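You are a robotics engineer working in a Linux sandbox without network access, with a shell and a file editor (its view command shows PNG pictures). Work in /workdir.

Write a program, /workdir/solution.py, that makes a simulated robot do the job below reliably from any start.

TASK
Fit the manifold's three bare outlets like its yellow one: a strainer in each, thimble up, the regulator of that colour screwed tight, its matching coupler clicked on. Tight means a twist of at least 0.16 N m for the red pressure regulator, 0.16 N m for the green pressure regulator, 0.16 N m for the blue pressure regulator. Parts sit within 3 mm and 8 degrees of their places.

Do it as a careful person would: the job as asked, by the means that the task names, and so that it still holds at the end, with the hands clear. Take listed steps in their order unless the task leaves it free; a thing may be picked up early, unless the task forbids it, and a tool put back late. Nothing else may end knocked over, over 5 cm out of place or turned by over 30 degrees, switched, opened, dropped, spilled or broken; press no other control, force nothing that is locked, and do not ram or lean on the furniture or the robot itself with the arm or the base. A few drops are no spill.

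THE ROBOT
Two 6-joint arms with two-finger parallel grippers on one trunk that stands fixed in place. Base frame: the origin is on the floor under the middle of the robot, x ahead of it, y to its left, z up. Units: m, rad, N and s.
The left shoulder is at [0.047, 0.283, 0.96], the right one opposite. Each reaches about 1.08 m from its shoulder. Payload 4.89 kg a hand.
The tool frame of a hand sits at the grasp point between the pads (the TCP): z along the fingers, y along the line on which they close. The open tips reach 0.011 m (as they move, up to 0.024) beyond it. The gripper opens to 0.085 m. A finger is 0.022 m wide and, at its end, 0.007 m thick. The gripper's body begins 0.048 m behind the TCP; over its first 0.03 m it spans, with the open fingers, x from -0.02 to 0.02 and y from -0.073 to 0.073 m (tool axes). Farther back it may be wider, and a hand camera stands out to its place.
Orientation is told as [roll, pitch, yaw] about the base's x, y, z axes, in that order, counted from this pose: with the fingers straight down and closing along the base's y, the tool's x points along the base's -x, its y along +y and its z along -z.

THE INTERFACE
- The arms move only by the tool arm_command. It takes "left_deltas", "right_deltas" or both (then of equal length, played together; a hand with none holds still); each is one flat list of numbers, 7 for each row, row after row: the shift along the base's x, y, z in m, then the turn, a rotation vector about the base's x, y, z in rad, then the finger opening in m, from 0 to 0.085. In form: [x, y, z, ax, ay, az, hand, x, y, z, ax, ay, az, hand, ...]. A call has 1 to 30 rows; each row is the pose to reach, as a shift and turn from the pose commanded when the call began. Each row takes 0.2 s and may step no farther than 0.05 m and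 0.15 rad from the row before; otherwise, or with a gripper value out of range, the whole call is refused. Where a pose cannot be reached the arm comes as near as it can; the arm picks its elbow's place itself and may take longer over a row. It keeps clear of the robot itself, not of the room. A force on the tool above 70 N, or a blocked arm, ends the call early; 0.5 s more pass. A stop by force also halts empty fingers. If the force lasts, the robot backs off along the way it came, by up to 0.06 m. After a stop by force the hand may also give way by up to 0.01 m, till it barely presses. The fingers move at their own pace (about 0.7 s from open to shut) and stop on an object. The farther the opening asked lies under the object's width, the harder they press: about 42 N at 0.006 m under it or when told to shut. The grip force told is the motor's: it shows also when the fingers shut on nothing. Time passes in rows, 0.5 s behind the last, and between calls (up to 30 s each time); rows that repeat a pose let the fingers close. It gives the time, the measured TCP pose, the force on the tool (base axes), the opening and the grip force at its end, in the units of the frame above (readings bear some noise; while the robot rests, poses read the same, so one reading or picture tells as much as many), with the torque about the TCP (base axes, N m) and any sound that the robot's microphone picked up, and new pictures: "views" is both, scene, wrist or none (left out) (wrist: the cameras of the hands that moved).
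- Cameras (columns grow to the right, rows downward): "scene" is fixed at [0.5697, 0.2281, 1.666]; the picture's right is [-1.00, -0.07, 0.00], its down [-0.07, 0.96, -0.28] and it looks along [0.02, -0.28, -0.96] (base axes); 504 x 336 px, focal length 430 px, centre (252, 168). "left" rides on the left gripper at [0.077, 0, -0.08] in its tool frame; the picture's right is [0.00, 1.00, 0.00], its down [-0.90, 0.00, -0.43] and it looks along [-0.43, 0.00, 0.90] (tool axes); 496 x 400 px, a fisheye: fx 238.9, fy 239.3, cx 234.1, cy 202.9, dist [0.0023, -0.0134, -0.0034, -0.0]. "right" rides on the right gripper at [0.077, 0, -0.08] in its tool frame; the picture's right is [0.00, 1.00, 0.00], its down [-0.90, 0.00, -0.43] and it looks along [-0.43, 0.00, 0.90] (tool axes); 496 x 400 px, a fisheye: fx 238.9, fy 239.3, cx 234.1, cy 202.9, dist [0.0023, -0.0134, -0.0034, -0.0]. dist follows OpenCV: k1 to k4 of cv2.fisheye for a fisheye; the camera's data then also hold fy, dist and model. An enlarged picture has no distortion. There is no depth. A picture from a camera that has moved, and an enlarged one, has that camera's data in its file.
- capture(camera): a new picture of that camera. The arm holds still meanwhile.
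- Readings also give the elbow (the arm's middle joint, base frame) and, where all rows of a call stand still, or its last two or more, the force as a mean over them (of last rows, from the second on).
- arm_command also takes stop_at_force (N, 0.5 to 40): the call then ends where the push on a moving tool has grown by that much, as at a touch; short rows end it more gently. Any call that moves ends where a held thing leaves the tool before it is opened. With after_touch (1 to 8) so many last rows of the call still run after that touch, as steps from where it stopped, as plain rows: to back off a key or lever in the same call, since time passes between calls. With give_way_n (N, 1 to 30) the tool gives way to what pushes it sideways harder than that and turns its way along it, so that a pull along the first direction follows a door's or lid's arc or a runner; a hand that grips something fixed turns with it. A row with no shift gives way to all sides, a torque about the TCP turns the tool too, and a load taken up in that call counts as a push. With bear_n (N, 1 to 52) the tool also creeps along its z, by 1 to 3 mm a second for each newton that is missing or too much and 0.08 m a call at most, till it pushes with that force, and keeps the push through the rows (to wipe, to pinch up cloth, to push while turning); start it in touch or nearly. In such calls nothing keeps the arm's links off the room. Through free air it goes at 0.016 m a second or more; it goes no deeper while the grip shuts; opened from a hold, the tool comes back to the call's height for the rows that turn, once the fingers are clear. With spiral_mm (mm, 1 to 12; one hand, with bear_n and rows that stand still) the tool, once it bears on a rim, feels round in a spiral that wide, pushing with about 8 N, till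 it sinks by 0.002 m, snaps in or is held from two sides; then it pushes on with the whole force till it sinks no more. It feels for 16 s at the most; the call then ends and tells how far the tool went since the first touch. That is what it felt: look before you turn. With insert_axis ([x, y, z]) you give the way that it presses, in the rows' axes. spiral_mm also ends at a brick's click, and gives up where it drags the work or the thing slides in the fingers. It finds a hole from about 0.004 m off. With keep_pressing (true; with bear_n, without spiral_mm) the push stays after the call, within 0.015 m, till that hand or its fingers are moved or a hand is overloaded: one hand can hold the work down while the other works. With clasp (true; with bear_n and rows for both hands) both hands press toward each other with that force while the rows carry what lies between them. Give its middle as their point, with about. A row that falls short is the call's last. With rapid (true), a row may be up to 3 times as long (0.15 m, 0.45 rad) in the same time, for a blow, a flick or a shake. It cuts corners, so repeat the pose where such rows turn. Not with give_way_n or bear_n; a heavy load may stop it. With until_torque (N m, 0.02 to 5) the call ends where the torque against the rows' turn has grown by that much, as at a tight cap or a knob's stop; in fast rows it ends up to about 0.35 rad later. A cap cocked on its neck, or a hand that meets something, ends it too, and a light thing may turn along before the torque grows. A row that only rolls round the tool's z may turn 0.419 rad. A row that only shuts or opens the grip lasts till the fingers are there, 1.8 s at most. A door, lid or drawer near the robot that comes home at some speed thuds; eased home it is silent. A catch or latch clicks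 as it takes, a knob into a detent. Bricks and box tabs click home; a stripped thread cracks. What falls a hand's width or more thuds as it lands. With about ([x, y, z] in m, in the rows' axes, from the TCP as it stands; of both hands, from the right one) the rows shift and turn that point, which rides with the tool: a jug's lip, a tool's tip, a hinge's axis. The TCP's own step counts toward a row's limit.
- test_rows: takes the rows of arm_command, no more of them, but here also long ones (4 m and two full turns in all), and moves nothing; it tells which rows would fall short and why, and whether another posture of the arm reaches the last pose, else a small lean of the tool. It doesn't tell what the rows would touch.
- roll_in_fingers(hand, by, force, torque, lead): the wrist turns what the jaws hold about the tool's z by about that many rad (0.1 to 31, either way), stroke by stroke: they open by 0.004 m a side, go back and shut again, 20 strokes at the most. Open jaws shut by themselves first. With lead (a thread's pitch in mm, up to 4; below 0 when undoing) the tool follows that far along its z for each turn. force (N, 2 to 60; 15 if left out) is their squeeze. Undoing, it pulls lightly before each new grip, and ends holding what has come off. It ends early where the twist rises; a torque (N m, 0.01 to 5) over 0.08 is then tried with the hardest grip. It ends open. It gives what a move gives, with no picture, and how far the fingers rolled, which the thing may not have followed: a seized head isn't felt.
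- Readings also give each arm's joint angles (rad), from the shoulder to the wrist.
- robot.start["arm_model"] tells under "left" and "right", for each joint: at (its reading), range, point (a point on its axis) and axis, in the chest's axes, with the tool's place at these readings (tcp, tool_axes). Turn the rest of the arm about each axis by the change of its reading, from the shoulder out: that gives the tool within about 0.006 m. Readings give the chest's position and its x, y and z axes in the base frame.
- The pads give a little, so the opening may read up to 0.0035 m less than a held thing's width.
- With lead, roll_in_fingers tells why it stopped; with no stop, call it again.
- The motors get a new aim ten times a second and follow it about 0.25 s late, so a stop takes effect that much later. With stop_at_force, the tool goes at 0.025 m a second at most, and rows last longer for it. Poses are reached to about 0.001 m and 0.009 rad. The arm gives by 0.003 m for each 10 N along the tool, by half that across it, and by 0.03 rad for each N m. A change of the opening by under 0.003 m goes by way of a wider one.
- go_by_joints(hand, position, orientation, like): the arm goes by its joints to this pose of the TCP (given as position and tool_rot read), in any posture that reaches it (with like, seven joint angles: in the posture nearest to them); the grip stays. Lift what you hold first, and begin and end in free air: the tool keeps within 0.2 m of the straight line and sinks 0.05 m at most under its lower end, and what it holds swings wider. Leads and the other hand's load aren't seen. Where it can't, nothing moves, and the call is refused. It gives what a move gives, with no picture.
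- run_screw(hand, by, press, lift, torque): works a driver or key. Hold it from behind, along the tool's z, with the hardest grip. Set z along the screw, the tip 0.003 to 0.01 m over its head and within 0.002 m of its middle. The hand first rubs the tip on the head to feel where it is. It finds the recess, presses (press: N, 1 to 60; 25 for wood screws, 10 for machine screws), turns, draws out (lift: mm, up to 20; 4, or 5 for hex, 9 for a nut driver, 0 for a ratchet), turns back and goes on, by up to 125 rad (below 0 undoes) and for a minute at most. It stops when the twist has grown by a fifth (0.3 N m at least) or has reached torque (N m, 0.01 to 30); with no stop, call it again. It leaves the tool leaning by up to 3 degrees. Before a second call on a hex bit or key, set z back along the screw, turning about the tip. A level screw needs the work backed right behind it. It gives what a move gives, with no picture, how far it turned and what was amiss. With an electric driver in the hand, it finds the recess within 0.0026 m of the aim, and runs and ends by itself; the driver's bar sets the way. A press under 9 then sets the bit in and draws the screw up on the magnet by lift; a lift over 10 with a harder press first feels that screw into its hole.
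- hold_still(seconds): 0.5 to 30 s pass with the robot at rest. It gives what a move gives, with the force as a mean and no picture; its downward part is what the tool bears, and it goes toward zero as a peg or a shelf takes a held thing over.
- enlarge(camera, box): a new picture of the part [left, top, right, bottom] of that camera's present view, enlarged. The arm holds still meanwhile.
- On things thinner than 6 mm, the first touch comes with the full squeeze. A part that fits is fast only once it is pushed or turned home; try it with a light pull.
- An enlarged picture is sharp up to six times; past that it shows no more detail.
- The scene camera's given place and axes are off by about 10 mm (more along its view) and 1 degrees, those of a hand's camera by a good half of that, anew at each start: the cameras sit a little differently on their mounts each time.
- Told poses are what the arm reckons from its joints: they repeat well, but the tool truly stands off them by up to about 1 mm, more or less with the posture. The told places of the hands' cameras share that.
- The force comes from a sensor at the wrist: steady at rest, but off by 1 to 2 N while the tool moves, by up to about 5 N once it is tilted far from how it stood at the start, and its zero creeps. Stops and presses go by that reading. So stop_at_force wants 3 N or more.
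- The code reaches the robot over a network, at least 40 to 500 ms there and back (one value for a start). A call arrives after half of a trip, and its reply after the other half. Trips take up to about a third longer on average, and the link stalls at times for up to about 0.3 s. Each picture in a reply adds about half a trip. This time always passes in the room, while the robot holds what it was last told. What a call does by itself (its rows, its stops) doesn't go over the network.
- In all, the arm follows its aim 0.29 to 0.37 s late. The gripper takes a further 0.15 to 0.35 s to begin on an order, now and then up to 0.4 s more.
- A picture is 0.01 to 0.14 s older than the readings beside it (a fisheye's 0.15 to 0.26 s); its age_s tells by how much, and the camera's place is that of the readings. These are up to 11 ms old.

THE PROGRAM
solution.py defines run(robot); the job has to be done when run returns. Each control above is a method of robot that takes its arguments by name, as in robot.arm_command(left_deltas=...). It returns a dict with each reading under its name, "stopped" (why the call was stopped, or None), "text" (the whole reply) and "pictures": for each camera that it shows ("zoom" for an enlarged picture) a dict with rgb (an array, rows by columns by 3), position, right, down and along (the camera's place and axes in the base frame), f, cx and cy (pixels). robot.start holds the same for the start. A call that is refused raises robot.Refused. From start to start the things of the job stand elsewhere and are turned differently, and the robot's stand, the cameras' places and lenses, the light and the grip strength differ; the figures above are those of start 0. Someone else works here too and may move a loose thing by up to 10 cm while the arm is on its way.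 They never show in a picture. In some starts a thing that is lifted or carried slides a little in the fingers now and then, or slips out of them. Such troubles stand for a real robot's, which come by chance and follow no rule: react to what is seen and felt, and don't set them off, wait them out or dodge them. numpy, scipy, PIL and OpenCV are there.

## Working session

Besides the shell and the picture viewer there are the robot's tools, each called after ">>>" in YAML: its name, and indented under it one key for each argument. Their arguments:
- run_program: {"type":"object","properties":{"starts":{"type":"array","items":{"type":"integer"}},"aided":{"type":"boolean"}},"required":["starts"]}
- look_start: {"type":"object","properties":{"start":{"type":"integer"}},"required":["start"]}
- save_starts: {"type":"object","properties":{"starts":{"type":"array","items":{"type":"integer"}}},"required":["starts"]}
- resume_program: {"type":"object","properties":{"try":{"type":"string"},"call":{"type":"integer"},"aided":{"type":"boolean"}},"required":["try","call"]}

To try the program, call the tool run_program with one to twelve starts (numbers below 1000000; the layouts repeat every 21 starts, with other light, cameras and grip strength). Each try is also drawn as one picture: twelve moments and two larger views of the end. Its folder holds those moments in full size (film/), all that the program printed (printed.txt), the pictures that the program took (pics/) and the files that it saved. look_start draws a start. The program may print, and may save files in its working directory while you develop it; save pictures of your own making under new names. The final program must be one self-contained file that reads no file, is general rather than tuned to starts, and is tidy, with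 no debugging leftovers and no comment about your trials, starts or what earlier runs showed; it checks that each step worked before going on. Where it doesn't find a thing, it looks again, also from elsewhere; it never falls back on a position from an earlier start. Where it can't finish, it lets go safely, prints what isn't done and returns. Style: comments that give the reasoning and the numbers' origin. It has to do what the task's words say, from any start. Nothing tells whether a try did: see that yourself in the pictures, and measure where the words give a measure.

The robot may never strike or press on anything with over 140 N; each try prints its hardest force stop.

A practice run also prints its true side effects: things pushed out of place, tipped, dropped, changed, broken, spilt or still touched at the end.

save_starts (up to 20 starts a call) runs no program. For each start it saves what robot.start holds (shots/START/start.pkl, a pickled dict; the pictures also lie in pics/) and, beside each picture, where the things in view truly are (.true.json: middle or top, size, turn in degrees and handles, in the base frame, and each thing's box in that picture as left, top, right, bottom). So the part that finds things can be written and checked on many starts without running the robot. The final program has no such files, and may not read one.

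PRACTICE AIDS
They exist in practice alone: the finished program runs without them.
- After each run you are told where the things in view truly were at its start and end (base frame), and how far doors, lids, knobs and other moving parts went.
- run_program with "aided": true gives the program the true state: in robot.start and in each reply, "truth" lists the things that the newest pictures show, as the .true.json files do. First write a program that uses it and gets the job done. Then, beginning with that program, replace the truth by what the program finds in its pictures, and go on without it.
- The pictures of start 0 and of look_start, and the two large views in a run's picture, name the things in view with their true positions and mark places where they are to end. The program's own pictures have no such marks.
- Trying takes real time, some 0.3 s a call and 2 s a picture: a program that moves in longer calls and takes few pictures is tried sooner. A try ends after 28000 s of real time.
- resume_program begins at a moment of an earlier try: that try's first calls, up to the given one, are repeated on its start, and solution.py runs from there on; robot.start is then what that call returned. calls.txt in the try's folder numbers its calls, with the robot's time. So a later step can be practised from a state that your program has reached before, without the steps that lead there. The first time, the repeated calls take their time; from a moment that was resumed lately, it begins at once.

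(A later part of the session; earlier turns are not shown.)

```bash
cd /workdir; ls dev; wc -l dev/p*.py; cat dev/build.sh; cat dev/p1_see.py
```

```text
bak028
base.py
base2.py
build.sh
core.py
debug.py
ed.py
ex1.py
exp_drop.py
fit0.py
grip.py
ins.py
ins2.py
ins3.py
ins4.py
lay.pkl
lay.py
lg.sh
mont.py
off.py
p1_see.py
p2_hand.py
p3_bench.py
p4_job.py
p5_run.py
sum.py
t1.py
t10.pkl
t10.py
t11.py
t12.py
t13.py
t14.py
t2.py
t3.py
t4.py
t5.py
t6.py
t7.py
t8.py
t9.py
x_out.npy
  449 dev/p1_see.py
  398 dev/p2_hand.py
   99 dev/p3_bench.py
  661 dev/p4_job.py
   14 dev/p5_run.py
 1621 total
#!/bin/bash
cd /workdir/dev
cat p1_see.py p2_hand.py p3_bench.py p4_job.py p5_run.py > core.py
if [ "$1" = final ]; then cp core.py ../solution.py; else cat core.py debug.py $1 > ../solution.py; fi
python3 -m pyflakes core.py 2>/dev/null; python3 -c "import runpy; runpy.run_path('../solution.py')" && wc -l core.py
"""Fit the manifold's three bare outlets like its yellow one.

The program finds the manifold, calibrates each hand camera on its outlets and
then sets the three strainers, screws down the three regulators and clicks on
the three couplers.  Every part is a body of revolution, so one matcher finds
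it on the bench, in the fingers and in its seat.  Units: m, rad, N; the tables
of sizes are in mm.
"""
import itertools
from dataclasses import dataclass, replace
from functools import lru_cache

import cv2
import numpy as np
from scipy.optimize import least_squares
from scipy.spatial.transform import Rotation

MM = 0.001
UP = np.array([0.0, 0.0, 1.0])
CIRCLE = np.array([[np.cos(a), np.sin(a), 0.0] for a in np.arange(32) * np.pi / 16])
COLOURS = ("red", "green", "blue")


# ------------------------------------------------------------------- shapes

class Shape:
    """A body of revolution, given by the corners (radius, height, marks) of its section.

    Marks: "e", the corner shows as an edge; "w", the wall up to the next corner
    shows as an outline; "c", that wall has the part's colour.
    """

    def __init__(self, name, corners):
        self.name = name
        self.section = np.array([corner[:2] for corner in corners]) * MM
        self.marks = [corner[2] for corner in corners]
        self.radius, self.height = self.section.max(axis=0)
        self.walls = [i for i in range(len(corners) - 1)
                      if corners[i + 1][1] > corners[i][1]]
        painted = [self.section[i:i + 2, 1] for i in self.walls if "c" in self.marks[i]]
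        self.paint_height = (np.min(painted) + np.max(painted)) / 2

    def contains(self, radius, height):
        inside = np.zeros(radius.shape, bool)
        for (r0, h0), (r1, h1) in zip(self.section, self.section[1:]):
            if h0 != h1:
                crossing = r0 + (height - h0) * (r1 - r0) / (h1 - h0)
                inside ^= ((h0 > height) != (h1 > height)) & (radius < crossing)
        return inside

    def contour(self, eye):
        """Points and tangents of the edges that an eye sees, all in the shape's frame."""
        def ring(radius, height, angles):
            return np.stack(np.broadcast_arrays(
                radius * np.cos(angles), radius * np.sin(angles), height), axis=-1)

        points, tangents = [], []
        for i, (radius, height) in enumerate(self.section):
            if "e" in self.marks[i]:
                angles = np.arange(0, 2 * np.pi, 1.2 * MM / radius)
                points.append(ring(radius, height, angles))
                tangents.append(ring(1.0, 0.0, angles + np.pi / 2))
            if "w" in self.marks[i]:
                widening, rise = self.section[i + 1] - self.section[i]
                cosine = (radius + widening / rise * (eye[2] - height)) / np.hypot(*eye[:2])
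                steps = np.arange(0.6 * MM, rise, 1.2 * MM) / rise
                for side in (-1, 1) if abs(cosine) < 1 else ():
                    angle = np.arctan2(eye[1], eye[0]) + side * np.arccos(cosine)
                    points.append(ring(radius + widening * steps, height + rise * steps, angle))
                    tangents.append(np.tile(ring(widening / rise, 1.0, angle), (len(steps), 1)))
        points, tangents = np.vstack(points), np.vstack(tangents)
        sight = unit(eye - points)[:, None] * np.geomspace(0.4 * MM, 80 * MM, 30)[:, None]
        sight += points[:, None]
        hidden = self.contains(np.hypot(sight[..., 0], sight[..., 1]) + 0.02 * MM, sight[..., 2])
        seen = ~hidden.any(axis=1)
        return points[seen], tangents[seen]


# The sections were measured by triangulation in enlarged pictures, to about 0.1 mm.
STRAINER = Shape("strainer", [
    (0, 0, ""), (9.5, 0, "ewc"), (9.5, 6, "e"), (6.8, 6, "c"), (6.8, 7, "ew"), (6.8, 19, "w"),
    (4.6, 22, "e"), (0, 22, "")])
REGULATOR = Shape("regulator", [
    (0, 0, ""), (17.5, 0, "ew"), (17.5, 12.3, "e"), (16, 12.3, "ewc"), (16, 38, "ewc"),
    (11, 42.7, "e"), (10.5, 42.7, ""), (10.5, 45.2, ""), (7.95, 45.2, "w"), (7.95, 57, "e"),
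    (7.95, 59, "ew"), (7.95, 61, ""), (6, 64.5, ""), (0, 64.5, "")])
COUPLER = Shape("coupler", [
    (0, 0, ""), (14, 0, "ewc"), (14, 20, "ec"), (13, 21, ""), (12, 21, "ew"), (12, 28.6, "ew"),
    (5.7, 33.6, "w"), (5.7, 43, "w"), (4.8, 48.7, "e"), (3.5, 48.7, "e"), (0, 48.7, "")])
# An outlet's height counts from its rim: coloured collar, threaded spigot, counterbore.
OUTLET = Shape("outlet", [
    (0, -21.2, ""), (18, -21.2, "ewc"), (18, -12.3, "e"), (13, -12.3, "ew"), (13, 0, "e"),
    (10, 0, "e"), (10, -5.2, ""), (5.85, -5.2, "e"), (0, -5.2, "")])


@dataclass(frozen=True)
class WayIn:
    """The heights of a part's foot over the outlet's rim on the way to its place, found by touch."""
    entry: float        # where it first comes down over something
    inside: float       # a foot lower than this has found the way in
    rest: float         # where its own weight leaves it
    home: float


WAYS = {STRAINER: WayIn(*np.array([0, -2.5, -5.1, -5.1]) * MM),
        REGULATOR: WayIn(*np.array([17, -2.5, -5.2, -10.2]) * MM),
        COUPLER: WayIn(*np.array([54.3, 50, 43.3, 34.5]) * MM)}
# A part that has fallen over rests on two of its rims, so its axis slopes by one of these angles.
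LYING_SLOPES = {STRAINER: [-0.205], REGULATOR: [-0.058], COUPLER: [0.0, -0.23]}
THREAD_TURN = 6 * np.pi     # from where a regulator rests to its seat
# In N m.  Over the thread's last 0.45 rad the seal's drag grows to 0.29; then the nut bottoms.
RUNS_FREE, TIGHT, BOTTOMED = 0.07, 0.16, 0.35
OUTLET_SPACING = 72 * MM
RIM_OVER_BENCH = 67 * MM
USUAL_BENCH = 0.72      # a workbench's height: it only aims the first look, then it is measured


@dataclass(eq=False)
class Body:
    """A shape somewhere: foot is the middle of its base, axis points to its top."""
    shape: Shape
    colour: str
    foot: np.ndarray
    axis: np.ndarray
    score: float = 0.0

    def at(self, height):
        return self.foot + height * self.axis

    def frame(self):
        # Any direction that no resting part points along will do to fix the turn about the axis.
        across = unit(np.cross(self.axis, [0.6, 0.48, 0.64]))
        return np.column_stack([across, np.cross(self.axis, across), self.axis])

    def upright(self):
        return self.axis[2] > 0.9

    def rights_itself(self):
        """Whether it would rock on to its foot if let go; its weight acts at about 0.4 of its height."""
        return np.arccos(min(self.axis[2], 1)) < 0.8 * np.arctan(self.shape.radius / (0.4 * self.shape.height))

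    def kind(self):
        return self.shape, self.colour

    def rings(self):
        """Points round the body, one ring for each corner of its section."""
        radii, heights = self.shape.section.T[:, :, None, None]
        return self.foot + radii * (CIRCLE @ self.frame().T) + heights * self.axis

    def slices(self):
        """The body as convex pieces, each given by its corner points."""
        rings = self.rings()
        return [rings[i:i + 2].reshape(-1, 3) for i in self.shape.walls]

    def columns(self):
        """Upright columns (x, y, radius, top) that hold the body between them."""
        radii, heights = self.shape.section.T
        centres = self.foot + heights[:, None] * self.axis
        return np.column_stack([centres[:, :2], radii, centres[:, 2] + radii * np.hypot(*self.axis[:2])])


def unit(vectors):
    return vectors / np.linalg.norm(vectors, axis=-1, keepdims=True)


def level(heading):
    return np.array([np.cos(heading), np.sin(heading), 0.0])


def turn(vector):
    return Rotation.from_rotvec(vector).as_matrix()


def wrapped(angle):
    return (angle + np.pi) % (2 * np.pi) - np.pi


def apart(a, b):
    """The distance of two points as seen from above."""
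    return float(np.hypot(a[0] - b[0], a[1] - b[1]))


def resting(shape, colour, bench, middle, heading=0.0, slope=np.pi / 2):
    """A body on the bench, its coloured middle over a point and its axis at a slope above level."""
    axis = np.cos(slope) * level(heading) + np.sin(slope) * UP
    foot = np.array([middle[0], middle[1], 0.0]) - shape.paint_height * axis
    foot[2] = bench + np.max(shape.section @ [np.cos(slope), -np.sin(slope)])
    return Body(shape, colour, foot, axis)


# ----------------------------------------------------------------- pictures

WOOD = np.array([1.16, 1.0, 0.84])      # the bench's red, green and blue in neutral light
ROOM = np.array([1.09, 1.0, 0.90])      # the same for bench and floor together


def gains_for(pixels, wanted):
    """Channel gains that take a camera's colour cast out, from pixels of a known colour."""
    pixels = pixels.reshape(-1, 3).astype(float)
    pixels = pixels[(pixels.min(axis=1) > 45) & (pixels.max(axis=1) < 235)]
    if len(pixels) < 100:
        return np.ones(3)
    return wanted / np.median(pixels / pixels[:, 1:2], axis=0)


class Camera:
    """The camera of a picture; mount is its offset and turn from the place that is told."""

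    def __init__(self, picture, mount=np.zeros(6)):
        self.picture = picture
        self.focal = np.array([picture["f"], picture.get("fy", picture["f"])])
        self.centre = np.array([picture["cx"], picture["cy"]])
        self.fisheye = picture.get("model") == "fisheye"
        self.size = np.array(picture["rgb"].shape[1::-1])
        self.place(mount)

    def place(self, mount):
        told = np.column_stack([self.picture[key] for key in ("right", "down", "along")])
        self.eye = self.picture["position"] + told @ mount[:3]
        self.axes = told @ turn(mount[3:])

    def bend(self, angle):
        return angle * np.polyval([*self.picture["dist"][::-1], 1.0], angle ** 2)

    def project(self, points):
        local = (points - self.eye) @ self.axes
        if self.fisheye:
            off = np.maximum(np.hypot(local[..., 0], local[..., 1]), 1e-9)
            stretch = self.bend(np.minimum(np.arctan2(off, local[..., 2]), 1.6)) / off
        else:
            stretch = 1 / np.maximum(local[..., 2], 1e-3)
        return self.centre + self.focal * local[..., :2] * stretch[..., None]

    def point_at(self, pixel, height):
        """Where a pixel's ray meets a level plane; None if it runs too flat to tell."""
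        plane = (np.asarray(pixel) - self.centre) / self.focal
        if self.fisheye:
            angles = np.linspace(0, 1.5, 150)
            bent = max(np.hypot(*plane), 1e-9)
            plane = plane / bent * np.tan(np.interp(bent, self.bend(angles), angles))
        ray = unit(self.axes @ [*plane, 1.0])
        return self.eye + ray * (height - self.eye[2]) / ray[2] if ray[2] < -0.3 else None

    def scale(self, point):
        """Pixels to the metre at a point."""
        side = unit(np.cross(point - self.eye, self.axes[:, 1]))
        return np.linalg.norm(self.project(point + side * MM) - self.project(point)) / MM

    def draw(self, canvas, points, value, corner=0):
        """Fills the outline of a convex solid on a canvas that begins at a corner pixel."""
        pixels = np.clip(self.project(points), -2e4, 2e4) - corner - 0.5
        hull = cv2.convexHull(np.round(pixels * 8).astype(np.int32))
        cv2.fillConvexPoly(canvas, hull, value, shift=3)


class View(Camera):
    """A picture with its colours set right, its paints from 0 to 1 and a mask of what is in view."""

    def __init__(self, picture, mount=np.zeros(6), gains=None):
        super().__init__(picture, mount)
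        gains = gains_for(picture["rgb"], ROOM) if gains is None else gains
        self.rgb = cv2.GaussianBlur((picture["rgb"] * gains).astype(np.float32), (0, 0), 0.8)
        self.clear = np.zeros(self.rgb.shape[:2], np.float32)
        self.clear[2:-2, 2:-2] = 1
        r, g, b = cv2.split(self.rgb + 10)      # the 10 keeps the grain of black from counting
        between = (r + b) / 2                   # is the green of both wood and grey, to within 2 %

        def excess(high, low, start, full):
            return np.clip(((high - low) / (high + low) - start) / (full - start), 0, 1)

        # Each ramp starts past what wood and grey reach and ends at the paint in shadow.
        self.paint = {"red": excess(between, g, 0.02, 0.07) * excess(r, g, 0.05, 0.10),
                      "green": excess(g, between, 0.02, 0.07) * excess(g, r, -0.04, 0.0),
                      "blue": excess(b, r, 0.045, 0.13),
                      "yellow": excess(g, b, 0.19, 0.32) * (1 - excess(r, g, 0.16, 0.24)) * (r > g)}

    def cover(self, solids, margin=1):
        """Masks convex solids, and a margin of pixels round them, as hiding the view."""
        canvas = np.zeros(self.clear.shape, np.uint8)
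        for points in solids:
            self.draw(canvas, points, 1)
        self.clear[widen(canvas, margin) > 0] = 0

    def share_seen(self, body):
        """How much of a body's length is in clear view."""
        heights = np.linspace(0, body.shape.height, 12)[None, :, None]
        return sample(self.clear, self.project(body.at(heights))).mean()

    def silhouette(self, body, corner, side):
        """A window of the picture with 1 where the body shows and 2 where its colour does."""
        canvas = np.zeros((side, side), np.uint8)
        eye_height = (self.eye - body.foot) @ body.axis
        farness = [abs(body.shape.section[i:i + 2, 1].mean() - eye_height) for i in body.shape.walls]
        slices = body.slices()
        for n in np.argsort(farness)[::-1]:
            self.draw(canvas, slices[n], 1 + ("c" in body.shape.marks[body.shape.walls[n]]), corner)
        return canvas


def sample(image, pixels):
    """An image's values at a two-dimensional array of pixels; 0 outside of it."""
    pixels = (pixels - 0.5).astype(np.float32)
    return cv2.remap(image, pixels[..., 0], pixels[..., 1], cv2.INTER_LINEAR)


def widen(mask, pixels):
    side = 2 * int(round(pixels)) + 1
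    return cv2.dilate(mask.astype(np.uint8), cv2.getStructuringElement(cv2.MORPH_ELLIPSE, (side, side)))


def match_colour(view, body, span):
    """Slides a body level by up to `span` to where its colour fits best; scores 0 to 1."""
    middle = body.at(body.shape.paint_height)
    pixel, scale = view.project(middle), view.scale(middle)
    if (np.abs(pixel - view.size / 2) > view.size / 2).any():
        return replace(body, score=0.0)
    half, slack = int(scale * (body.shape.radius + 18 * MM)), int(scale * span) + 1
    corner = np.round(pixel).astype(int) - half
    drawn = view.silhouette(body, corner, 2 * half)
    wanted = (drawn == 2).astype(np.float32)
    # The colour must be missing on the body's other faces and on a band round the painted one.
    judged = np.maximum(widen(wanted, 3 * MM * scale), drawn > 0).astype(np.float32)
    shift = np.float32([[1, 0, slack - corner[0]], [0, 1, slack - corner[1]]])

    def overlap(image, template):
        window = cv2.warpAffine(image, shift, (2 * (half + slack),) * 2, flags=cv2.INTER_NEAREST)
        return np.maximum(cv2.matchTemplate(window, template, cv2.TM_CCORR), 0)

    paint, area = view.paint[body.colour] * view.clear, wanted.sum() + 1
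    shown = np.maximum(overlap(view.clear, wanted), 0.6 * area)
    likeness = overlap(paint, wanted) / np.sqrt(shown * (overlap(paint ** 2, judged) + 0.03 * area))
    _, score, _, best = cv2.minMaxLoc(likeness)
    moved = view.point_at(pixel + best - slack, middle[2])
    if moved is None:
        return replace(body, score=0.0)
    return replace(body, foot=body.foot + moved - middle, score=score)


class Trace:
    """The picture's edges that lie within `span` of a body's contour."""

    def __init__(self, view, body, span):
        frame = body.frame()
        points, tangents = body.shape.contour((view.eye - body.foot) @ frame)
        placed = body.foot + points @ frame.T
        pixels = view.project(placed)
        along = view.project(placed + 0.1 * MM * tangents @ frame.T) - pixels + 1e-9
        keep = sample(view.clear, pixels[None])[0] > 0.9
        self.view, self.scale = view, view.scale(body.at(body.shape.paint_height))
        self.tried = max(int(keep.sum()), len(keep) // 2)
        keep[0] |= not keep.any()
        points, pixels, normals = points[keep], pixels[keep], unit(along[keep, ::-1] * [-1, 1])

        reach = np.ceil(max(2.0, span * self.scale))
        steps = np.arange(-reach - 1, reach + 1.1, 0.5)
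        colours = sample(view.rgb, pixels[:, None] + normals[:, None] * steps[:, None])
        slope = np.linalg.norm(colours[:, 2:] - colours[:, :-2], axis=2)
        before, here, after = slope[:, :-2], slope[:, 1:-1], slope[:, 2:]
        steps = steps[2:-2]
        # An edge has to stand out from the grain, which is about 2 grey levels a pixel.
        peaks = (here >= before) & (here > after) & (here > 3.0)
        best = np.argmax(peaks * here * np.exp(-0.5 * (steps / reach) ** 2), axis=1)
        rows = np.arange(len(best))
        bulge = np.minimum(before - 2 * here + after, -1e-6)
        offsets = steps[best] + 0.25 * ((before - after) / bulge)[rows, best]
        found = peaks[rows, best]
        self.points, self.normals = points[found], normals[found]
        self.edges = (pixels + normals * offsets[:, None])[found]

    def misses(self, body):
        """How far the body's contour lies from the edges, in mm."""
        pixels = self.view.project(body.foot + self.points @ body.frame().T)
        return ((pixels - self.edges) * self.normals).sum(axis=1) / self.scale / MM

    def support(self, body):
        """The share of the contour that has an edge right on it."""
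        near = max(0.3, 0.8 / self.scale / MM)
        return np.count_nonzero(np.abs(self.misses(body)) < near) / self.tried


def match_edges(view, build, spreads):
    """Fits build(x), a body with x = 0 as first guess, to the edges; spreads is x's prior doubt."""
    x, spreads = np.zeros(len(spreads)), np.asarray(spreads)
    for span in (1.6, 1.0, 0.6):
        trace = Trace(view, build(x), span * MM)
        x = least_squares(lambda x: np.r_[trace.misses(build(x)), 0.3 * x / spreads], x,
                          loss="cauchy", f_scale=span / 4, x_scale=spreads, max_nfev=8).x
    return replace(build(x), score=trace.support(build(x)))


def match_pose(view, body, rise=0.01 * MM, lean=1e-4):
    """Edge fit of a body whose place is in doubt, and its height and lean by as much as given."""
    middle = body.at(body.shape.paint_height)

    def build(x):
        axis = turn(body.frame()[:, :2] @ x[3:]) @ body.axis
        return replace(body, foot=middle + x[:3] - body.shape.paint_height * axis, axis=axis)

    return match_edges(view, build, [5 * MM, 5 * MM, rise, lean, lean])


def match(view, body, span, **doubts):
    """Finds a body by its colour, then by its edges; the score is the product of both fits."""
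    guess = match_colour(view, body, span)
    if guess.score < 0.3:
        return replace(body, score=0.0)
    found = match_pose(view, guess, **doubts)
    return replace(found, score=found.score * guess.score)


def find_manifold(view, bench):
    """The best row of a yellow stack and three coloured collars: its score and its outlets."""
    step, corner = 4 * MM, np.array([0.1, -1.0])
    grid = corner + step * np.mgrid[:275, :500].transpose(1, 2, 0)

    def from_above(image, height, blur):
        pixels = view.project(np.dstack([grid, np.full(grid.shape[:2], bench + height)]))
        return cv2.GaussianBlur(sample(image, pixels), (0, 0), blur / step)

    collar = RIM_OVER_BENCH + OUTLET.paint_height
    # A collar fills a quarter or more of the spot round its axis; more than that adds nothing.
    collars = {colour: np.minimum(from_above(view.paint[colour], collar, 11 * MM) * 4, 1)
               for colour in COLOURS}
    stack = np.prod([from_above(view.paint["yellow"], collar + rise, 9 * MM)
                     for rise in (0, 0.03, 0.06)], axis=0) ** (1 / 3)
    red, _, blue = cv2.split(view.rgb + 6)
    grey = np.clip(1.5 - np.abs(np.log(red / blue)) / 0.18, 0, 1)
    pipe = from_above(grey, collar / 2, 6 * MM)

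    cells = np.argwhere(stack > 0.15)[:, None]
    if not 0 < len(cells) < 20000:
        return 0.0, []
    headings = np.radians(np.arange(0, 360, 1.5))
    way = np.column_stack([np.cos(headings), np.sin(headings)]) * OUTLET_SPACING / step

    def along(image, places):
        return sample(image, (cells + places * way)[..., ::-1] + 0.5)

    common = np.sqrt(along(stack, 0)) * (0.2 + sum(along(pipe, n) for n in (0.5, 1.5, 2.5)) / 3)
    best = (0.0, [])
    for order in itertools.permutations(COLOURS):
        score = common * np.prod([along(collars[colour], n + 1) for n, colour in enumerate(order)], axis=0)
        cell, heading = np.unravel_index(score.argmax(), score.shape)
        if score.max() > best[0]:
            places = corner + step * (cells[cell] + np.arange(4)[:, None] * way[heading])
            outlets = [Body(OUTLET, colour, np.array([*place, bench + RIM_OVER_BENCH]), UP)
                       for colour, place in zip(("yellow", *order), places)]
            best = (float(score.max()), outlets)
    return best
```

```bash
cd /workdir; cat dev/p2_hand.py dev/p3_bench.py
```

```text
# -------------------------------------------------------------------- hands

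DOWN = np.diag([-1.0, 1.0, -1.0])       # the tool's axes with the fingers straight down
TIPS = 24 * MM                          # how far the tips lie beyond the TCP, up to 40 mm open
HALF_PAD = 11 * MM
ROW_SHIFT, ROW_TURN = 0.04, 0.135       # a little under what a row may step
STIFFNESS = 1.8 / MM                    # N/m that a command past a hard contact presses with

# The arm's sizes, as robot.start["arm_model"] gives them.
PAN_AXIS = np.array([0.06, 0.42, 0.96])
WRIST_ASIDE, WRIST_LINK, TOOL_LENGTH, JOINT_RADIUS = 0.134, 0.100, 0.242, 0.06
WORK_STRETCH, FULL_STRETCH = 0.80, 0.812    # of 0.817: the elbow stays bent by 0.4 or 0.2 rad
MOST_ROLL = 2.65                        # the last joint ends at 3.05 rad


class Trouble(Exception):
    """A step went wrong; whoever catches this looks again and tries anew."""


@dataclass(eq=False)
class Pose:
    """A pose of the TCP with the closing line level; tilt leans the wrist to the camera's side."""
    position: np.ndarray
    yaw: float
    tilt: float = 0.0

    def axes(self):
        ahead, cos, sin = level(self.yaw), np.cos(self.tilt), np.sin(self.tilt)
        return np.array([-cos * ahead - sin * UP, [-ahead[1], ahead[0], 0.0], sin * ahead - cos * UP]).T

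    def place(self, points):
        """Points of the tool frame, in the base frame."""
        return self.position + points @ self.axes().T

    def shifted(self, shift):
        return replace(self, position=self.position + shift)

    def at_height(self, height):
        return self.shifted((height - self.position[2]) * UP)

    def path_to(self, goal, stride=ROW_SHIFT):
        shift, spin, lean = goal.position - self.position, goal.yaw - self.yaw, goal.tilt - self.tilt
        count = int(max(np.linalg.norm(shift) / stride, np.hypot(spin, lean) / ROW_TURN)) + 1
        return [Pose(self.position + share * shift, self.yaw + share * spin, self.tilt + share * lean)
                for share in np.arange(1, count + 1) / count]


@dataclass(frozen=True)
class Grip:
    """How the pads hold an upright part."""
    width: float        # of the wall between them
    height: float       # of their lowest corner over the part's foot
    cost: float = 0.0   # how much less it is liked than the plain grip
    tilt: float = 0.0
    aside: float = 0.0  # from the part's axis, to the camera's side

    def opening(self):
        return self.width + 10 * MM

    def yaws(self, part, facing):
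        # Beside the pipe there may be room only for a hand that is square to it.
        return facing + np.arange(-32, 33) * np.pi / 24

    def tips(self, part):
        # A tilt dips one corner of the pads, so they stay higher.
        return part.at(self.height + HALF_PAD * abs(np.sin(self.tilt)))

    def pose(self, part, yaw):
        pose = Pose(self.tips(part) - self.aside * level(yaw), yaw, self.tilt)
        return pose.shifted(-TIPS * pose.axes()[:, 2])


@dataclass(frozen=True)
class LyingGrip(Grip):
    """How the pads hold a lying part; height tells where along it their middle is."""
    turned: float = 0.0     # from the yaw that has the camera on the side of the part's top

    def yaws(self, part, facing):
        return np.arctan2(-part.axis[1], -part.axis[0]) + self.turned + 2 * np.pi * np.arange(-1, 2)

    def tips(self, part):
        # The tips go 4 mm past the axis, as far as that leaves 1 mm to the bench.
        lowest = part.rings()[..., 2].min() + MM + HALF_PAD * abs(np.sin(self.tilt))
        return np.maximum(part.at(self.height) - 4 * MM * UP, [-np.inf, -np.inf, lowest])


# A part is held by its body or, where that is hemmed in, 30 mm higher by its neck.
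UPRIGHT_GRIPS = {STRAINER: [Grip(13.6 * MM, 8 * MM)],
                 REGULATOR: [Grip(32 * MM, 18 * MM), Grip(15.9 * MM, 48 * MM, cost=2.0)],
                 COUPLER: [Grip(28 * MM, 5 * MM), Grip(11.4 * MM, 35 * MM, cost=2.0)]}
# Taken at these slants, a lying part is near enough upright when the wrist leans over the other way.
LYING_GRIPS = {STRAINER: LyingGrip(13.6 * MM, 20.5 * MM, tilt=0.1),
               REGULATOR: LyingGrip(32 * MM, 26 * MM, tilt=0.35),
               COUPLER: LyingGrip(28 * MM, 14 * MM, tilt=0.45)}
REACHING_TILTS = (0.0, 0.1, 0.2, 0.3, 0.4)      # each step adds 20 mm to the arm's reach
TILT_RANGE = (-1.1, 0.6)    # beyond these the gripper's plug or the camera would touch the bench


def grips_for(part):
    """All grips for a part, the best first; each keeps 4 mm or more of its wall between the pads."""
    stances = [(tilt, 0.0) for tilt in (*REACHING_TILTS, -0.1, -0.2, -0.3)]
    stances += itertools.product((0.0, 0.1, 0.2, -0.1, -0.2), (6 * MM, -6 * MM))
    if part.upright():
        plain, grips = UPRIGHT_GRIPS[part.shape], []
    else:
        # Where there is no room for the slant, the part is first moved as it lies, if need be by its ends.
        slanted, length = LYING_GRIPS[part.shape], part.shape.height
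        plain = [replace(slanted, cost=4.0, turned=turned) for turned in (0.0, np.pi)]
        plain += [LyingGrip(length, length / 2, cost=6.0, turned=turned) for turned in (np.pi / 2, -np.pi / 2)]
        grips = [slanted]
    grips += [replace(grip, tilt=tilt, aside=aside, cost=grip.cost + 5 * abs(tilt) + 1.5 * (aside != 0))
              for grip in plain for tilt, aside in stances]
    return sorted(grips, key=lambda grip: grip.cost)


def hand_blocks(opening):
    """The hand as blocks (x, y, z from and to) in the tool frame, measured in pictures of it."""
    y = opening / 2 / MM
    finger = [(-11, 11, y, y + 7, -14, 24),         # pad
              (-7, 7, y + 7, y + 13, -23, 18),      # its backing
              (-14, 14, y, y + 31, -40, -17),       # knuckle
              (-14, 14, 0, y + 38, -56, -40),       # links
              (-14, 14, 0, 69, -95, -56)]
    other = [(x0, x1, -y1, -y0, z0, z1) for x0, x1, y0, y1, z0, z1 in finger]
    body = [(-20, 20, -42, 42, -105, -49),          # palm
            (-38, 38, -38, 38, -170, -105),         # motor
            (-55, -30, -16, 16, -125, -85),         # plug
            (30, 65, -15, 15, -125, -95),           # the camera's bracket
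            (65, 100, -15, 15, -115, -80),          # camera
            (-60, 60, -60, 60, -300, -170)]         # wrist
    return np.reshape(finger + other, (-1, 3, 2)) * MM, np.reshape(body, (-1, 3, 2)) * MM


@lru_cache
def hand_points(opening):
    """Points all over the hand, closer together than the thinnest obstacle is wide."""
    points = []
    for block in np.vstack(hand_blocks(opening)):
        lines = [np.linspace(low, high, 2 + int((high - low) / (8 * MM))) for low, high in block]
        grid = np.array(list(itertools.product(*lines)))
        points.append(grid[np.isclose(grid[:, :, None], block).any(axis=(1, 2))])
    return np.vstack(points)


class Hand:
    """One arm with its gripper and camera."""

    def __init__(self, robot, side):
        self.robot, self.side, self.reply = robot, side, robot.start
        self.sign = 1 if side == "left" else -1
        self.base = PAN_AXIS * [1, self.sign, 1]
        self.opening = min(self.read("width"), 0.085)
        self.mount, self.gains = np.zeros(6), None
        self.bias = np.zeros(3)     # what this arm reads beyond the arm that was calibrated first
        self.held = None            # the part in the fingers, in the tool frame
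        self.grip = None
        self.snapped = False        # whether a snap has been heard since the last push began
        self.lens = robot.start["pictures"][side]
        self.lens_at = self.position(), self.axes()

    def read(self, name):
        return np.array(self.reply[f"{self.side}_{name}"])

    def position(self):
        return self.read("position") - self.bias

    def axes(self):
        return Rotation.from_euler("xyz", self.read("tool_rot")).as_matrix() @ DOWN

    def force(self):
        return self.read("mean force" if f"{self.side}_mean force" in self.reply else "force")

    def pose(self):
        position, axes = self.position(), self.axes()
        # The yaw counts on from the arm's own heading, as the last joint does.
        heading = self.heading(position)
        yaw = heading + wrapped(np.arctan2(-axes[0, 1], axes[1, 1]) - heading)
        return Pose(position, yaw, np.arctan2(level(yaw) @ axes[:, 2], -axes[2, 2]))

    def heading(self, wrist):
        """The way that the arm points when its wrist is over a place."""
        x, y, _ = wrist - self.base
        return np.arctan2(y, x) + self.sign * np.arcsin(min(WRIST_ASIDE / np.hypot(x, y), 1))

    def wrist_joints(self, pose):
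        """Where the wrist's three joints are in a pose, from the hand to the forearm."""
        along = pose.axes()[:, 2]
        last = pose.position - TOOL_LENGTH * along
        aside = level(self.heading(last) + np.pi / 2)
        middle = last - WRIST_LINK * unit(np.cross(along, aside))
        return np.array([last, middle, middle + self.sign * WRIST_ASIDE * aside])

    def reaches(self, pose, stretch=WORK_STRETCH):
        last, _, first = self.wrist_joints(pose)
        heading = self.heading(last)
        # Leaning far along the arm would fold the wrist against the forearm or down to the bench.
        return (np.linalg.norm(first - self.base) < stretch and abs(pose.yaw - heading) < MOST_ROLL
                and abs(pose.axes()[:, 2] @ level(heading)) < 0.6)

    def outline(self, pose, opening):
        """Points all over the hand in a pose, on what it holds, and under the wrist's joints."""
        load = [] if self.held is None else self.held.rings()
        undersides = self.wrist_joints(pose)[:, None] + JOINT_RADIUS * (CIRCLE - UP)
        return np.vstack([pose.place(np.vstack([hand_points(opening), *load])), *undersides])

    def vantage(self, point, height, yaw, tilt=0.0):
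        """A pose at a height that points the fingers at a point, or the nearest one in reach."""
        pose = Pose(point - (height - point[2]) * np.tan(tilt) * level(yaw), yaw, tilt).at_height(height)
        for _ in range(100):
            if self.reaches(pose):
                return pose
            pose = pose.shifted(0.01 * unit((self.base - pose.position) * [1, 1, 0]))
        raise Trouble("no pose in reach to look from")

    def call(self, control, **arguments):
        try:
            return control(**arguments)
        except self.robot.Refused as refusal:
            raise Trouble(f"a call was refused: {refusal}") from refusal

    # Motion

    def send(self, rows, **options):
        """One call with rows of shift and turn; tells why it ended early, if it did."""
        deltas = [float(value) for row in rows for value in (*row, self.opening)]
        self.reply = self.call(self.robot.arm_command, **{f"{self.side}_deltas": deltas}, **options)
        self.snapped |= "heard: snap" in self.reply["text"]
        if self.held is not None and self.read("width") < self.grip.width / 2:
            self.held = None
            raise Trouble("the part slipped out of the fingers")
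        return self.reply["stopped"]

    def row_to(self, pose, origin=None):
        """The shift and turn to a pose, from another one or else from where the hand is."""
        position, axes = (origin.position, origin.axes()) if origin else (self.position(), self.axes())
        return np.r_[pose.position - position, Rotation.from_matrix(pose.axes() @ axes.T).as_rotvec()]

    def follow(self, path, origin=None, **options):
        """Plays a path; counted from a given origin, its rows leave a push that is on as it is."""
        # Still rows at the end let the lagging arm come to rest before it is read or looks.
        path, stopped = path + path[-1:] * 2, None
        while path and not stopped:
            # A call turns by less than half a turn, so that its rotation vectors are unambiguous.
            poses = list(itertools.takewhile(lambda pose: abs(pose.yaw - path[0].yaw) < 2.55, path[:30]))
            stopped = self.send([self.row_to(pose, origin) for pose in poses], **options)
            path, origin = path[len(poses):], poses[-1]
        return stopped

    def go(self, *goals):
        """Moves through free air, stopping at each goal so as not to cut its corner."""
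        for targets in (goals, goals[-1:]):
            path = [self.pose()]
            for goal in targets:
                path += path[-1:] + path[-1].path_to(goal)
            stopped = self.follow(path[2:])
            miss = np.linalg.norm(self.position() - goals[-1].position)
            if miss < 3 * MM and not stopped:
                return
            if stopped or miss > 20 * MM:
                break
        raise Trouble(f"the {self.side} hand did not get there ({stopped or 'out of reach'})")

    def feel(self, goal, force):
        """Moves slowly and ends at a touch, whose push the robot then takes away; tells if there was one."""
        return bool(self.follow(self.pose().path_to(goal, 5 * MM), stop_at_force=force))

    def reach_down(self, goal):
        """Lowers the open fingers round a part."""
        if self.feel(goal, 6) and self.position()[2] > goal.position[2] + 2 * MM:
            raise Trouble("the fingers met something on the way down")

    def nudge(self, shift):
        """Shifts the commanded pose; in contact that changes the push instead of the place."""
        self.send([[*shift, 0, 0, 0]] * 3)

    def settle(self, goal):
        """Reaches a pose to 0.4 mm: the joints stick, so each try takes a run-up."""
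        run_up = np.array([3 * MM, 3 * MM, 4 * MM, 0.015, 0.015, 0.015])
        for _ in range(4):
            row = self.row_to(goal)
            if np.hypot(*row[:2]) < 0.4 * MM and np.linalg.norm(row[3:]) < 0.01:
                break
            self.send([row + run_up] * 2 + [row] * 3)

    def set_fingers(self, opening):
        self.opening = opening
        self.nudge(np.zeros(3))

    # The part in the fingers

    def hold(self, part):
        """Notes how a part sits in the tool; the flat pads centre it and square it up."""
        axes, half = self.axes(), part.shape.height / 2
        axis = part.axis @ axes
        axis = unit(axis * ([1, 0, 1] if abs(axis[1]) < 0.7 else [0, 1, 0]))
        middle = (part.at(half) - self.position()) @ axes * [1, 0, 1]
        self.held = replace(part, foot=middle - half * axis, axis=axis)

    def load(self):
        """The held part, in the base frame."""
        axes = self.axes()
        return replace(self.held, foot=self.position() + axes @ self.held.foot, axis=axes @ self.held.axis)

    def upright_tilt(self):
        """The tilt that brings the held part as near upright as it can get."""
        return np.clip(np.arctan2(-self.held.axis[0], -self.held.axis[2]), *TILT_RANGE)

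    def pose_for(self, point, yaw, tilt):
        """The pose that sets the held part down with its foot over a point."""
        pose = Pose(point, yaw, tilt)
        lowest = pose.place(self.held.rings())[..., 2].min()
        return pose.shifted(point - [*pose.place(self.held.foot)[:2], lowest])

    def let_go(self):
        self.held = None
        self.set_fingers(self.grip.opening())

    # Pictures

    def view(self, picture):
        view = View(dict(picture, position=picture["position"] - self.bias), self.mount, self.gains)
        pose, (fingers, _) = self.pose(), hand_blocks(self.read("width"))
        view.cover(pose.place(np.array(list(itertools.product(*block)))) for block in fingers)
        return view

    def picture(self):
        return self.view(self.call(self.robot.capture, camera=self.side)["pictures"][self.side])

    def zoom(self, point, radius):
        """An enlarged picture of what lies within a radius of a point."""
        position, axes = self.lens_at
        carry = self.axes() @ axes.T
        lens = {key: carry @ self.lens[key] for key in ("right", "down", "along")}
        lens["position"] = self.position() + carry @ (self.lens["position"] - position)
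        camera = Camera({**self.lens, **lens}, self.mount)
        pixel, half = camera.project(point), radius * camera.scale(point)
        box = np.clip([pixel - half, pixel + half], 0, camera.size)
        if (box[1] - box[0]).min() < half / 2:
            raise Trouble("the place to look at is out of view")
        reply = self.call(self.robot.enlarge, camera=self.side, box=box.ravel().tolist())
        return self.view(reply["pictures"]["zoom"])


@dataclass
class Strokes:
    """A hand that turns a regulator on its outlet, stroke by stroke from a first yaw to a last."""
    hand: Hand
    grip: Grip
    regulator: Body
    first: float
    last: float

    def pose(self, yaw):
        return self.grip.pose(self.regulator, yaw)

    def swing(self, end, push=None, **options):
        """Turns round the regulator: open and centred on it, or holding it and pushing it down."""
        start = self.hand.pose().yaw
        # Upright, only the last joint turns, so it may go fast without leaving the axis.
        rapid = not self.grip.tilt
        count = int(abs(end - start) / (3 * ROW_TURN if rapid else ROW_TURN)) + 1
        path = [self.pose(yaw) for yaw in np.linspace(start, end, count + 1)]
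        if push is None:
            return self.hand.follow(path[1:], rapid=rapid)
        pushed = [pose.shifted(-push / STIFFNESS * UP) for pose in path]
        return self.hand.follow(pushed[1:], path[0], rapid=rapid, **options)

    def twist(self):
        """The torque about the regulator's axis, which a tilted hand's TCP is beside."""
        lever = self.hand.position() - self.regulator.foot
        return (self.hand.read("wrist_torque") + np.cross(lever, self.hand.force()))[2]

    def run_on(self):
        """One stroke with a light grip, which slips before it can strip; tells its angle and if it met drag."""
        self.swing(self.first)
        self.hand.set_fingers(self.grip.width - 3 * MM)
        # Pushing with 4 N lets the thread catch and covers a stroke's travel of 1.4 mm.
        met = self.swing(self.last, push=4.0, until_torque=0.1)
        angle = self.first - self.hand.pose().yaw
        self.hand.set_fingers(self.grip.opening())
        return angle, bool(met)

    def tighten(self):
        """Turns on by up to 0.5 rad with the full grip; tells the twist that was reached."""
        if self.hand.pose().yaw < self.last + 0.5:
            self.swing(self.last + 0.5)
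        slack, reached = self.twist(), 0.0
        self.hand.set_fingers(0.0)
        for step in range(20):
            # Against the bottomed nut, a step this small adds about 0.3 N m.
            self.swing(self.hand.pose().yaw - 0.025, push=0.0)
            reached = max(reached, self.twist() - slack)
            if reached > BOTTOMED or (step > 3 and reached < RUNS_FREE):
                break
        self.hand.set_fingers(self.grip.opening())
        return reached


# ---------------------------------------------------------------- the bench

STACK_HEIGHT = 0.150        # of a finished outlet over the bench; nothing near it is taller
BOX_HEIGHT = 0.11           # of the batteries with their terminals


class Bench:
    """What is known to stand on the bench: the manifold, the parts and the dark boxes behind."""

    def __init__(self, outlets):
        self.outlets = {outlet.colour: outlet for outlet in outlets}
        self.middle = np.mean([outlet.foot for outlet in outlets], axis=0)
        self.height = self.middle[2] - RIM_OVER_BENCH
        self.along = unit(outlets[-1].foot - outlets[0].foot)
        side = np.cross(UP, self.along)
        self.behind = side * np.sign(side @ self.middle)
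        self.facing = np.arctan2(self.behind[1], self.behind[0])
        self.fitted = {colour: [] for colour in COLOURS}
        self.fitted["yellow"] = [self.seat(shape, "yellow") for shape in (REGULATOR, COUPLER)]
        self.loose = []
        self.cells = self.spot(*np.mgrid[-0.45:0.45:0.006, 0.04:0.22:0.006])
        self.seen_dark, self.seen_through = np.zeros((2, *self.cells.shape[:2]), bool)

    def spot(self, along, behind):
        """Points of the bench top, counted from the manifold's middle."""
        return (self.middle - RIM_OVER_BENCH * UP + np.multiply.outer(along, self.along)
                + np.multiply.outer(behind, self.behind))

    def seat(self, shape, colour):
        """A part as it will sit on an outlet."""
        foot = self.outlets[colour].foot + WAYS[shape].home * UP
        return Body(shape, "red" if shape is STRAINER else colour, foot, UP)

    def stack(self, colour):
        return [self.outlets[colour], *self.fitted[colour]]

    def posts(self, along, behind, radius, top):
        spots = self.spot(*np.broadcast_arrays(along, behind)).reshape(-1, 3)
        return np.column_stack(np.broadcast_arrays(*spots[:, :2].T, radius, self.height + top))

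    def note_boxes(self, view):
        """Carves the boxes out of a picture: where light wood shows through, nothing stands."""
        red, green, blue = cv2.split(view.rgb + 6)
        dark = (green < 0.55 * np.percentile(green, 70)) & (red < 1.2 * blue)
        # Closing the mask by 5 pixels fills the white lettering.
        dark = 1 - widen(1 - widen(dark, 5), 5).astype(np.float32)
        for height in (0.0, 0.04, 0.08):
            pixels = view.project(self.cells + height * UP)
            self.seen_dark |= sample(dark * view.clear, pixels) > 0.5
            self.seen_through |= sample((1 - dark) * view.clear, pixels) > 0.5

    def columns(self, without=()):
        """Everything on the bench as upright columns (x, y, radius, top)."""
        pipe = self.posts(np.arange(-0.140, 0.137, 0.006), 0.0, 18.5 * MM, 42 * MM)
        bolts = self.posts([[-0.072], [0.072]], [-0.027, 0.027], 7 * MM, 9 * MM)
        # A box is at least five cells wide; plank gaps and black nuts are not.
        dark = (self.seen_dark & ~self.seen_through).astype(np.uint8)
        cells = self.cells[cv2.morphologyEx(dark, cv2.MORPH_OPEN, np.ones((5, 5))) > 0]
        boxes = np.column_stack([cells[:, :2], np.tile([5 * MM, self.height + BOX_HEIGHT], (len(cells), 1))])
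        bodies = sum((self.stack(colour) for colour in self.outlets), self.loose)
        return np.vstack([pipe, bolts, boxes, *(body.columns() for body in bodies if body not in without)])

    def mask(self, view, without=(), above=0.0):
        """Covers in a view what is known to be there, except for what lies under a height."""
        columns = self.columns(without)
        view.cover(np.vstack([[x, y, z] + radius * CIRCLE[::2] for z in (self.height, top)])
                   for x, y, radius, top in columns[columns[:, 3] > above])


# A pose costs more with each of these margins that the hand does not keep.
MARGINS = np.array([1.5, 3, 5, 8, 12, 20]) * MM
CROWDING_COSTS = (0.0, 0.1, 0.5, 1.2, 3.0, 7.0, np.inf)


class Room:
    """Maps of how high things stand on the bench, grown by each of the margins."""
    CELL, CELLS = 1.5 * MM, 1000

    def __init__(self, bench, without=()):
        self.corner = bench.middle[:2] - self.CELL * self.CELLS / 2
        self.maps = np.full((len(MARGINS), self.CELLS, self.CELLS), bench.height, np.float32)
        # A clear jug does not show, so the far side of the bench counts as built up.
        far_side = bench.posts(np.arange(-0.6, 0.6, 0.03), 0.245, 0.1, STACK_HEIGHT)
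        columns = np.vstack([bench.columns(without), far_side])
        for x, y, radius, top in columns[np.argsort(columns[:, 3])]:
            centre = np.round(([x, y] - self.corner) / self.CELL * 16).astype(int)
            for margin, heights in zip(MARGINS, self.maps):
                cv2.circle(heights, centre, int((radius + margin) / self.CELL * 16), top + margin, -1, shift=4)

    def overlaps(self, points):
        """For each margin, how far the points would have to rise to keep it."""
        x, y = np.clip((points[:, :2] - self.corner) / self.CELL + 0.5, 0, self.CELLS - 1).astype(int).T
        return (self.maps[:, y, x] - points[:, 2]).max(axis=1)

    def cost(self, points):
        """How tight a place is for points; things stand on the bench, so the way down to it is no tighter."""
        return CROWDING_COSTS[np.count_nonzero(self.overlaps(points) > 0)]
```

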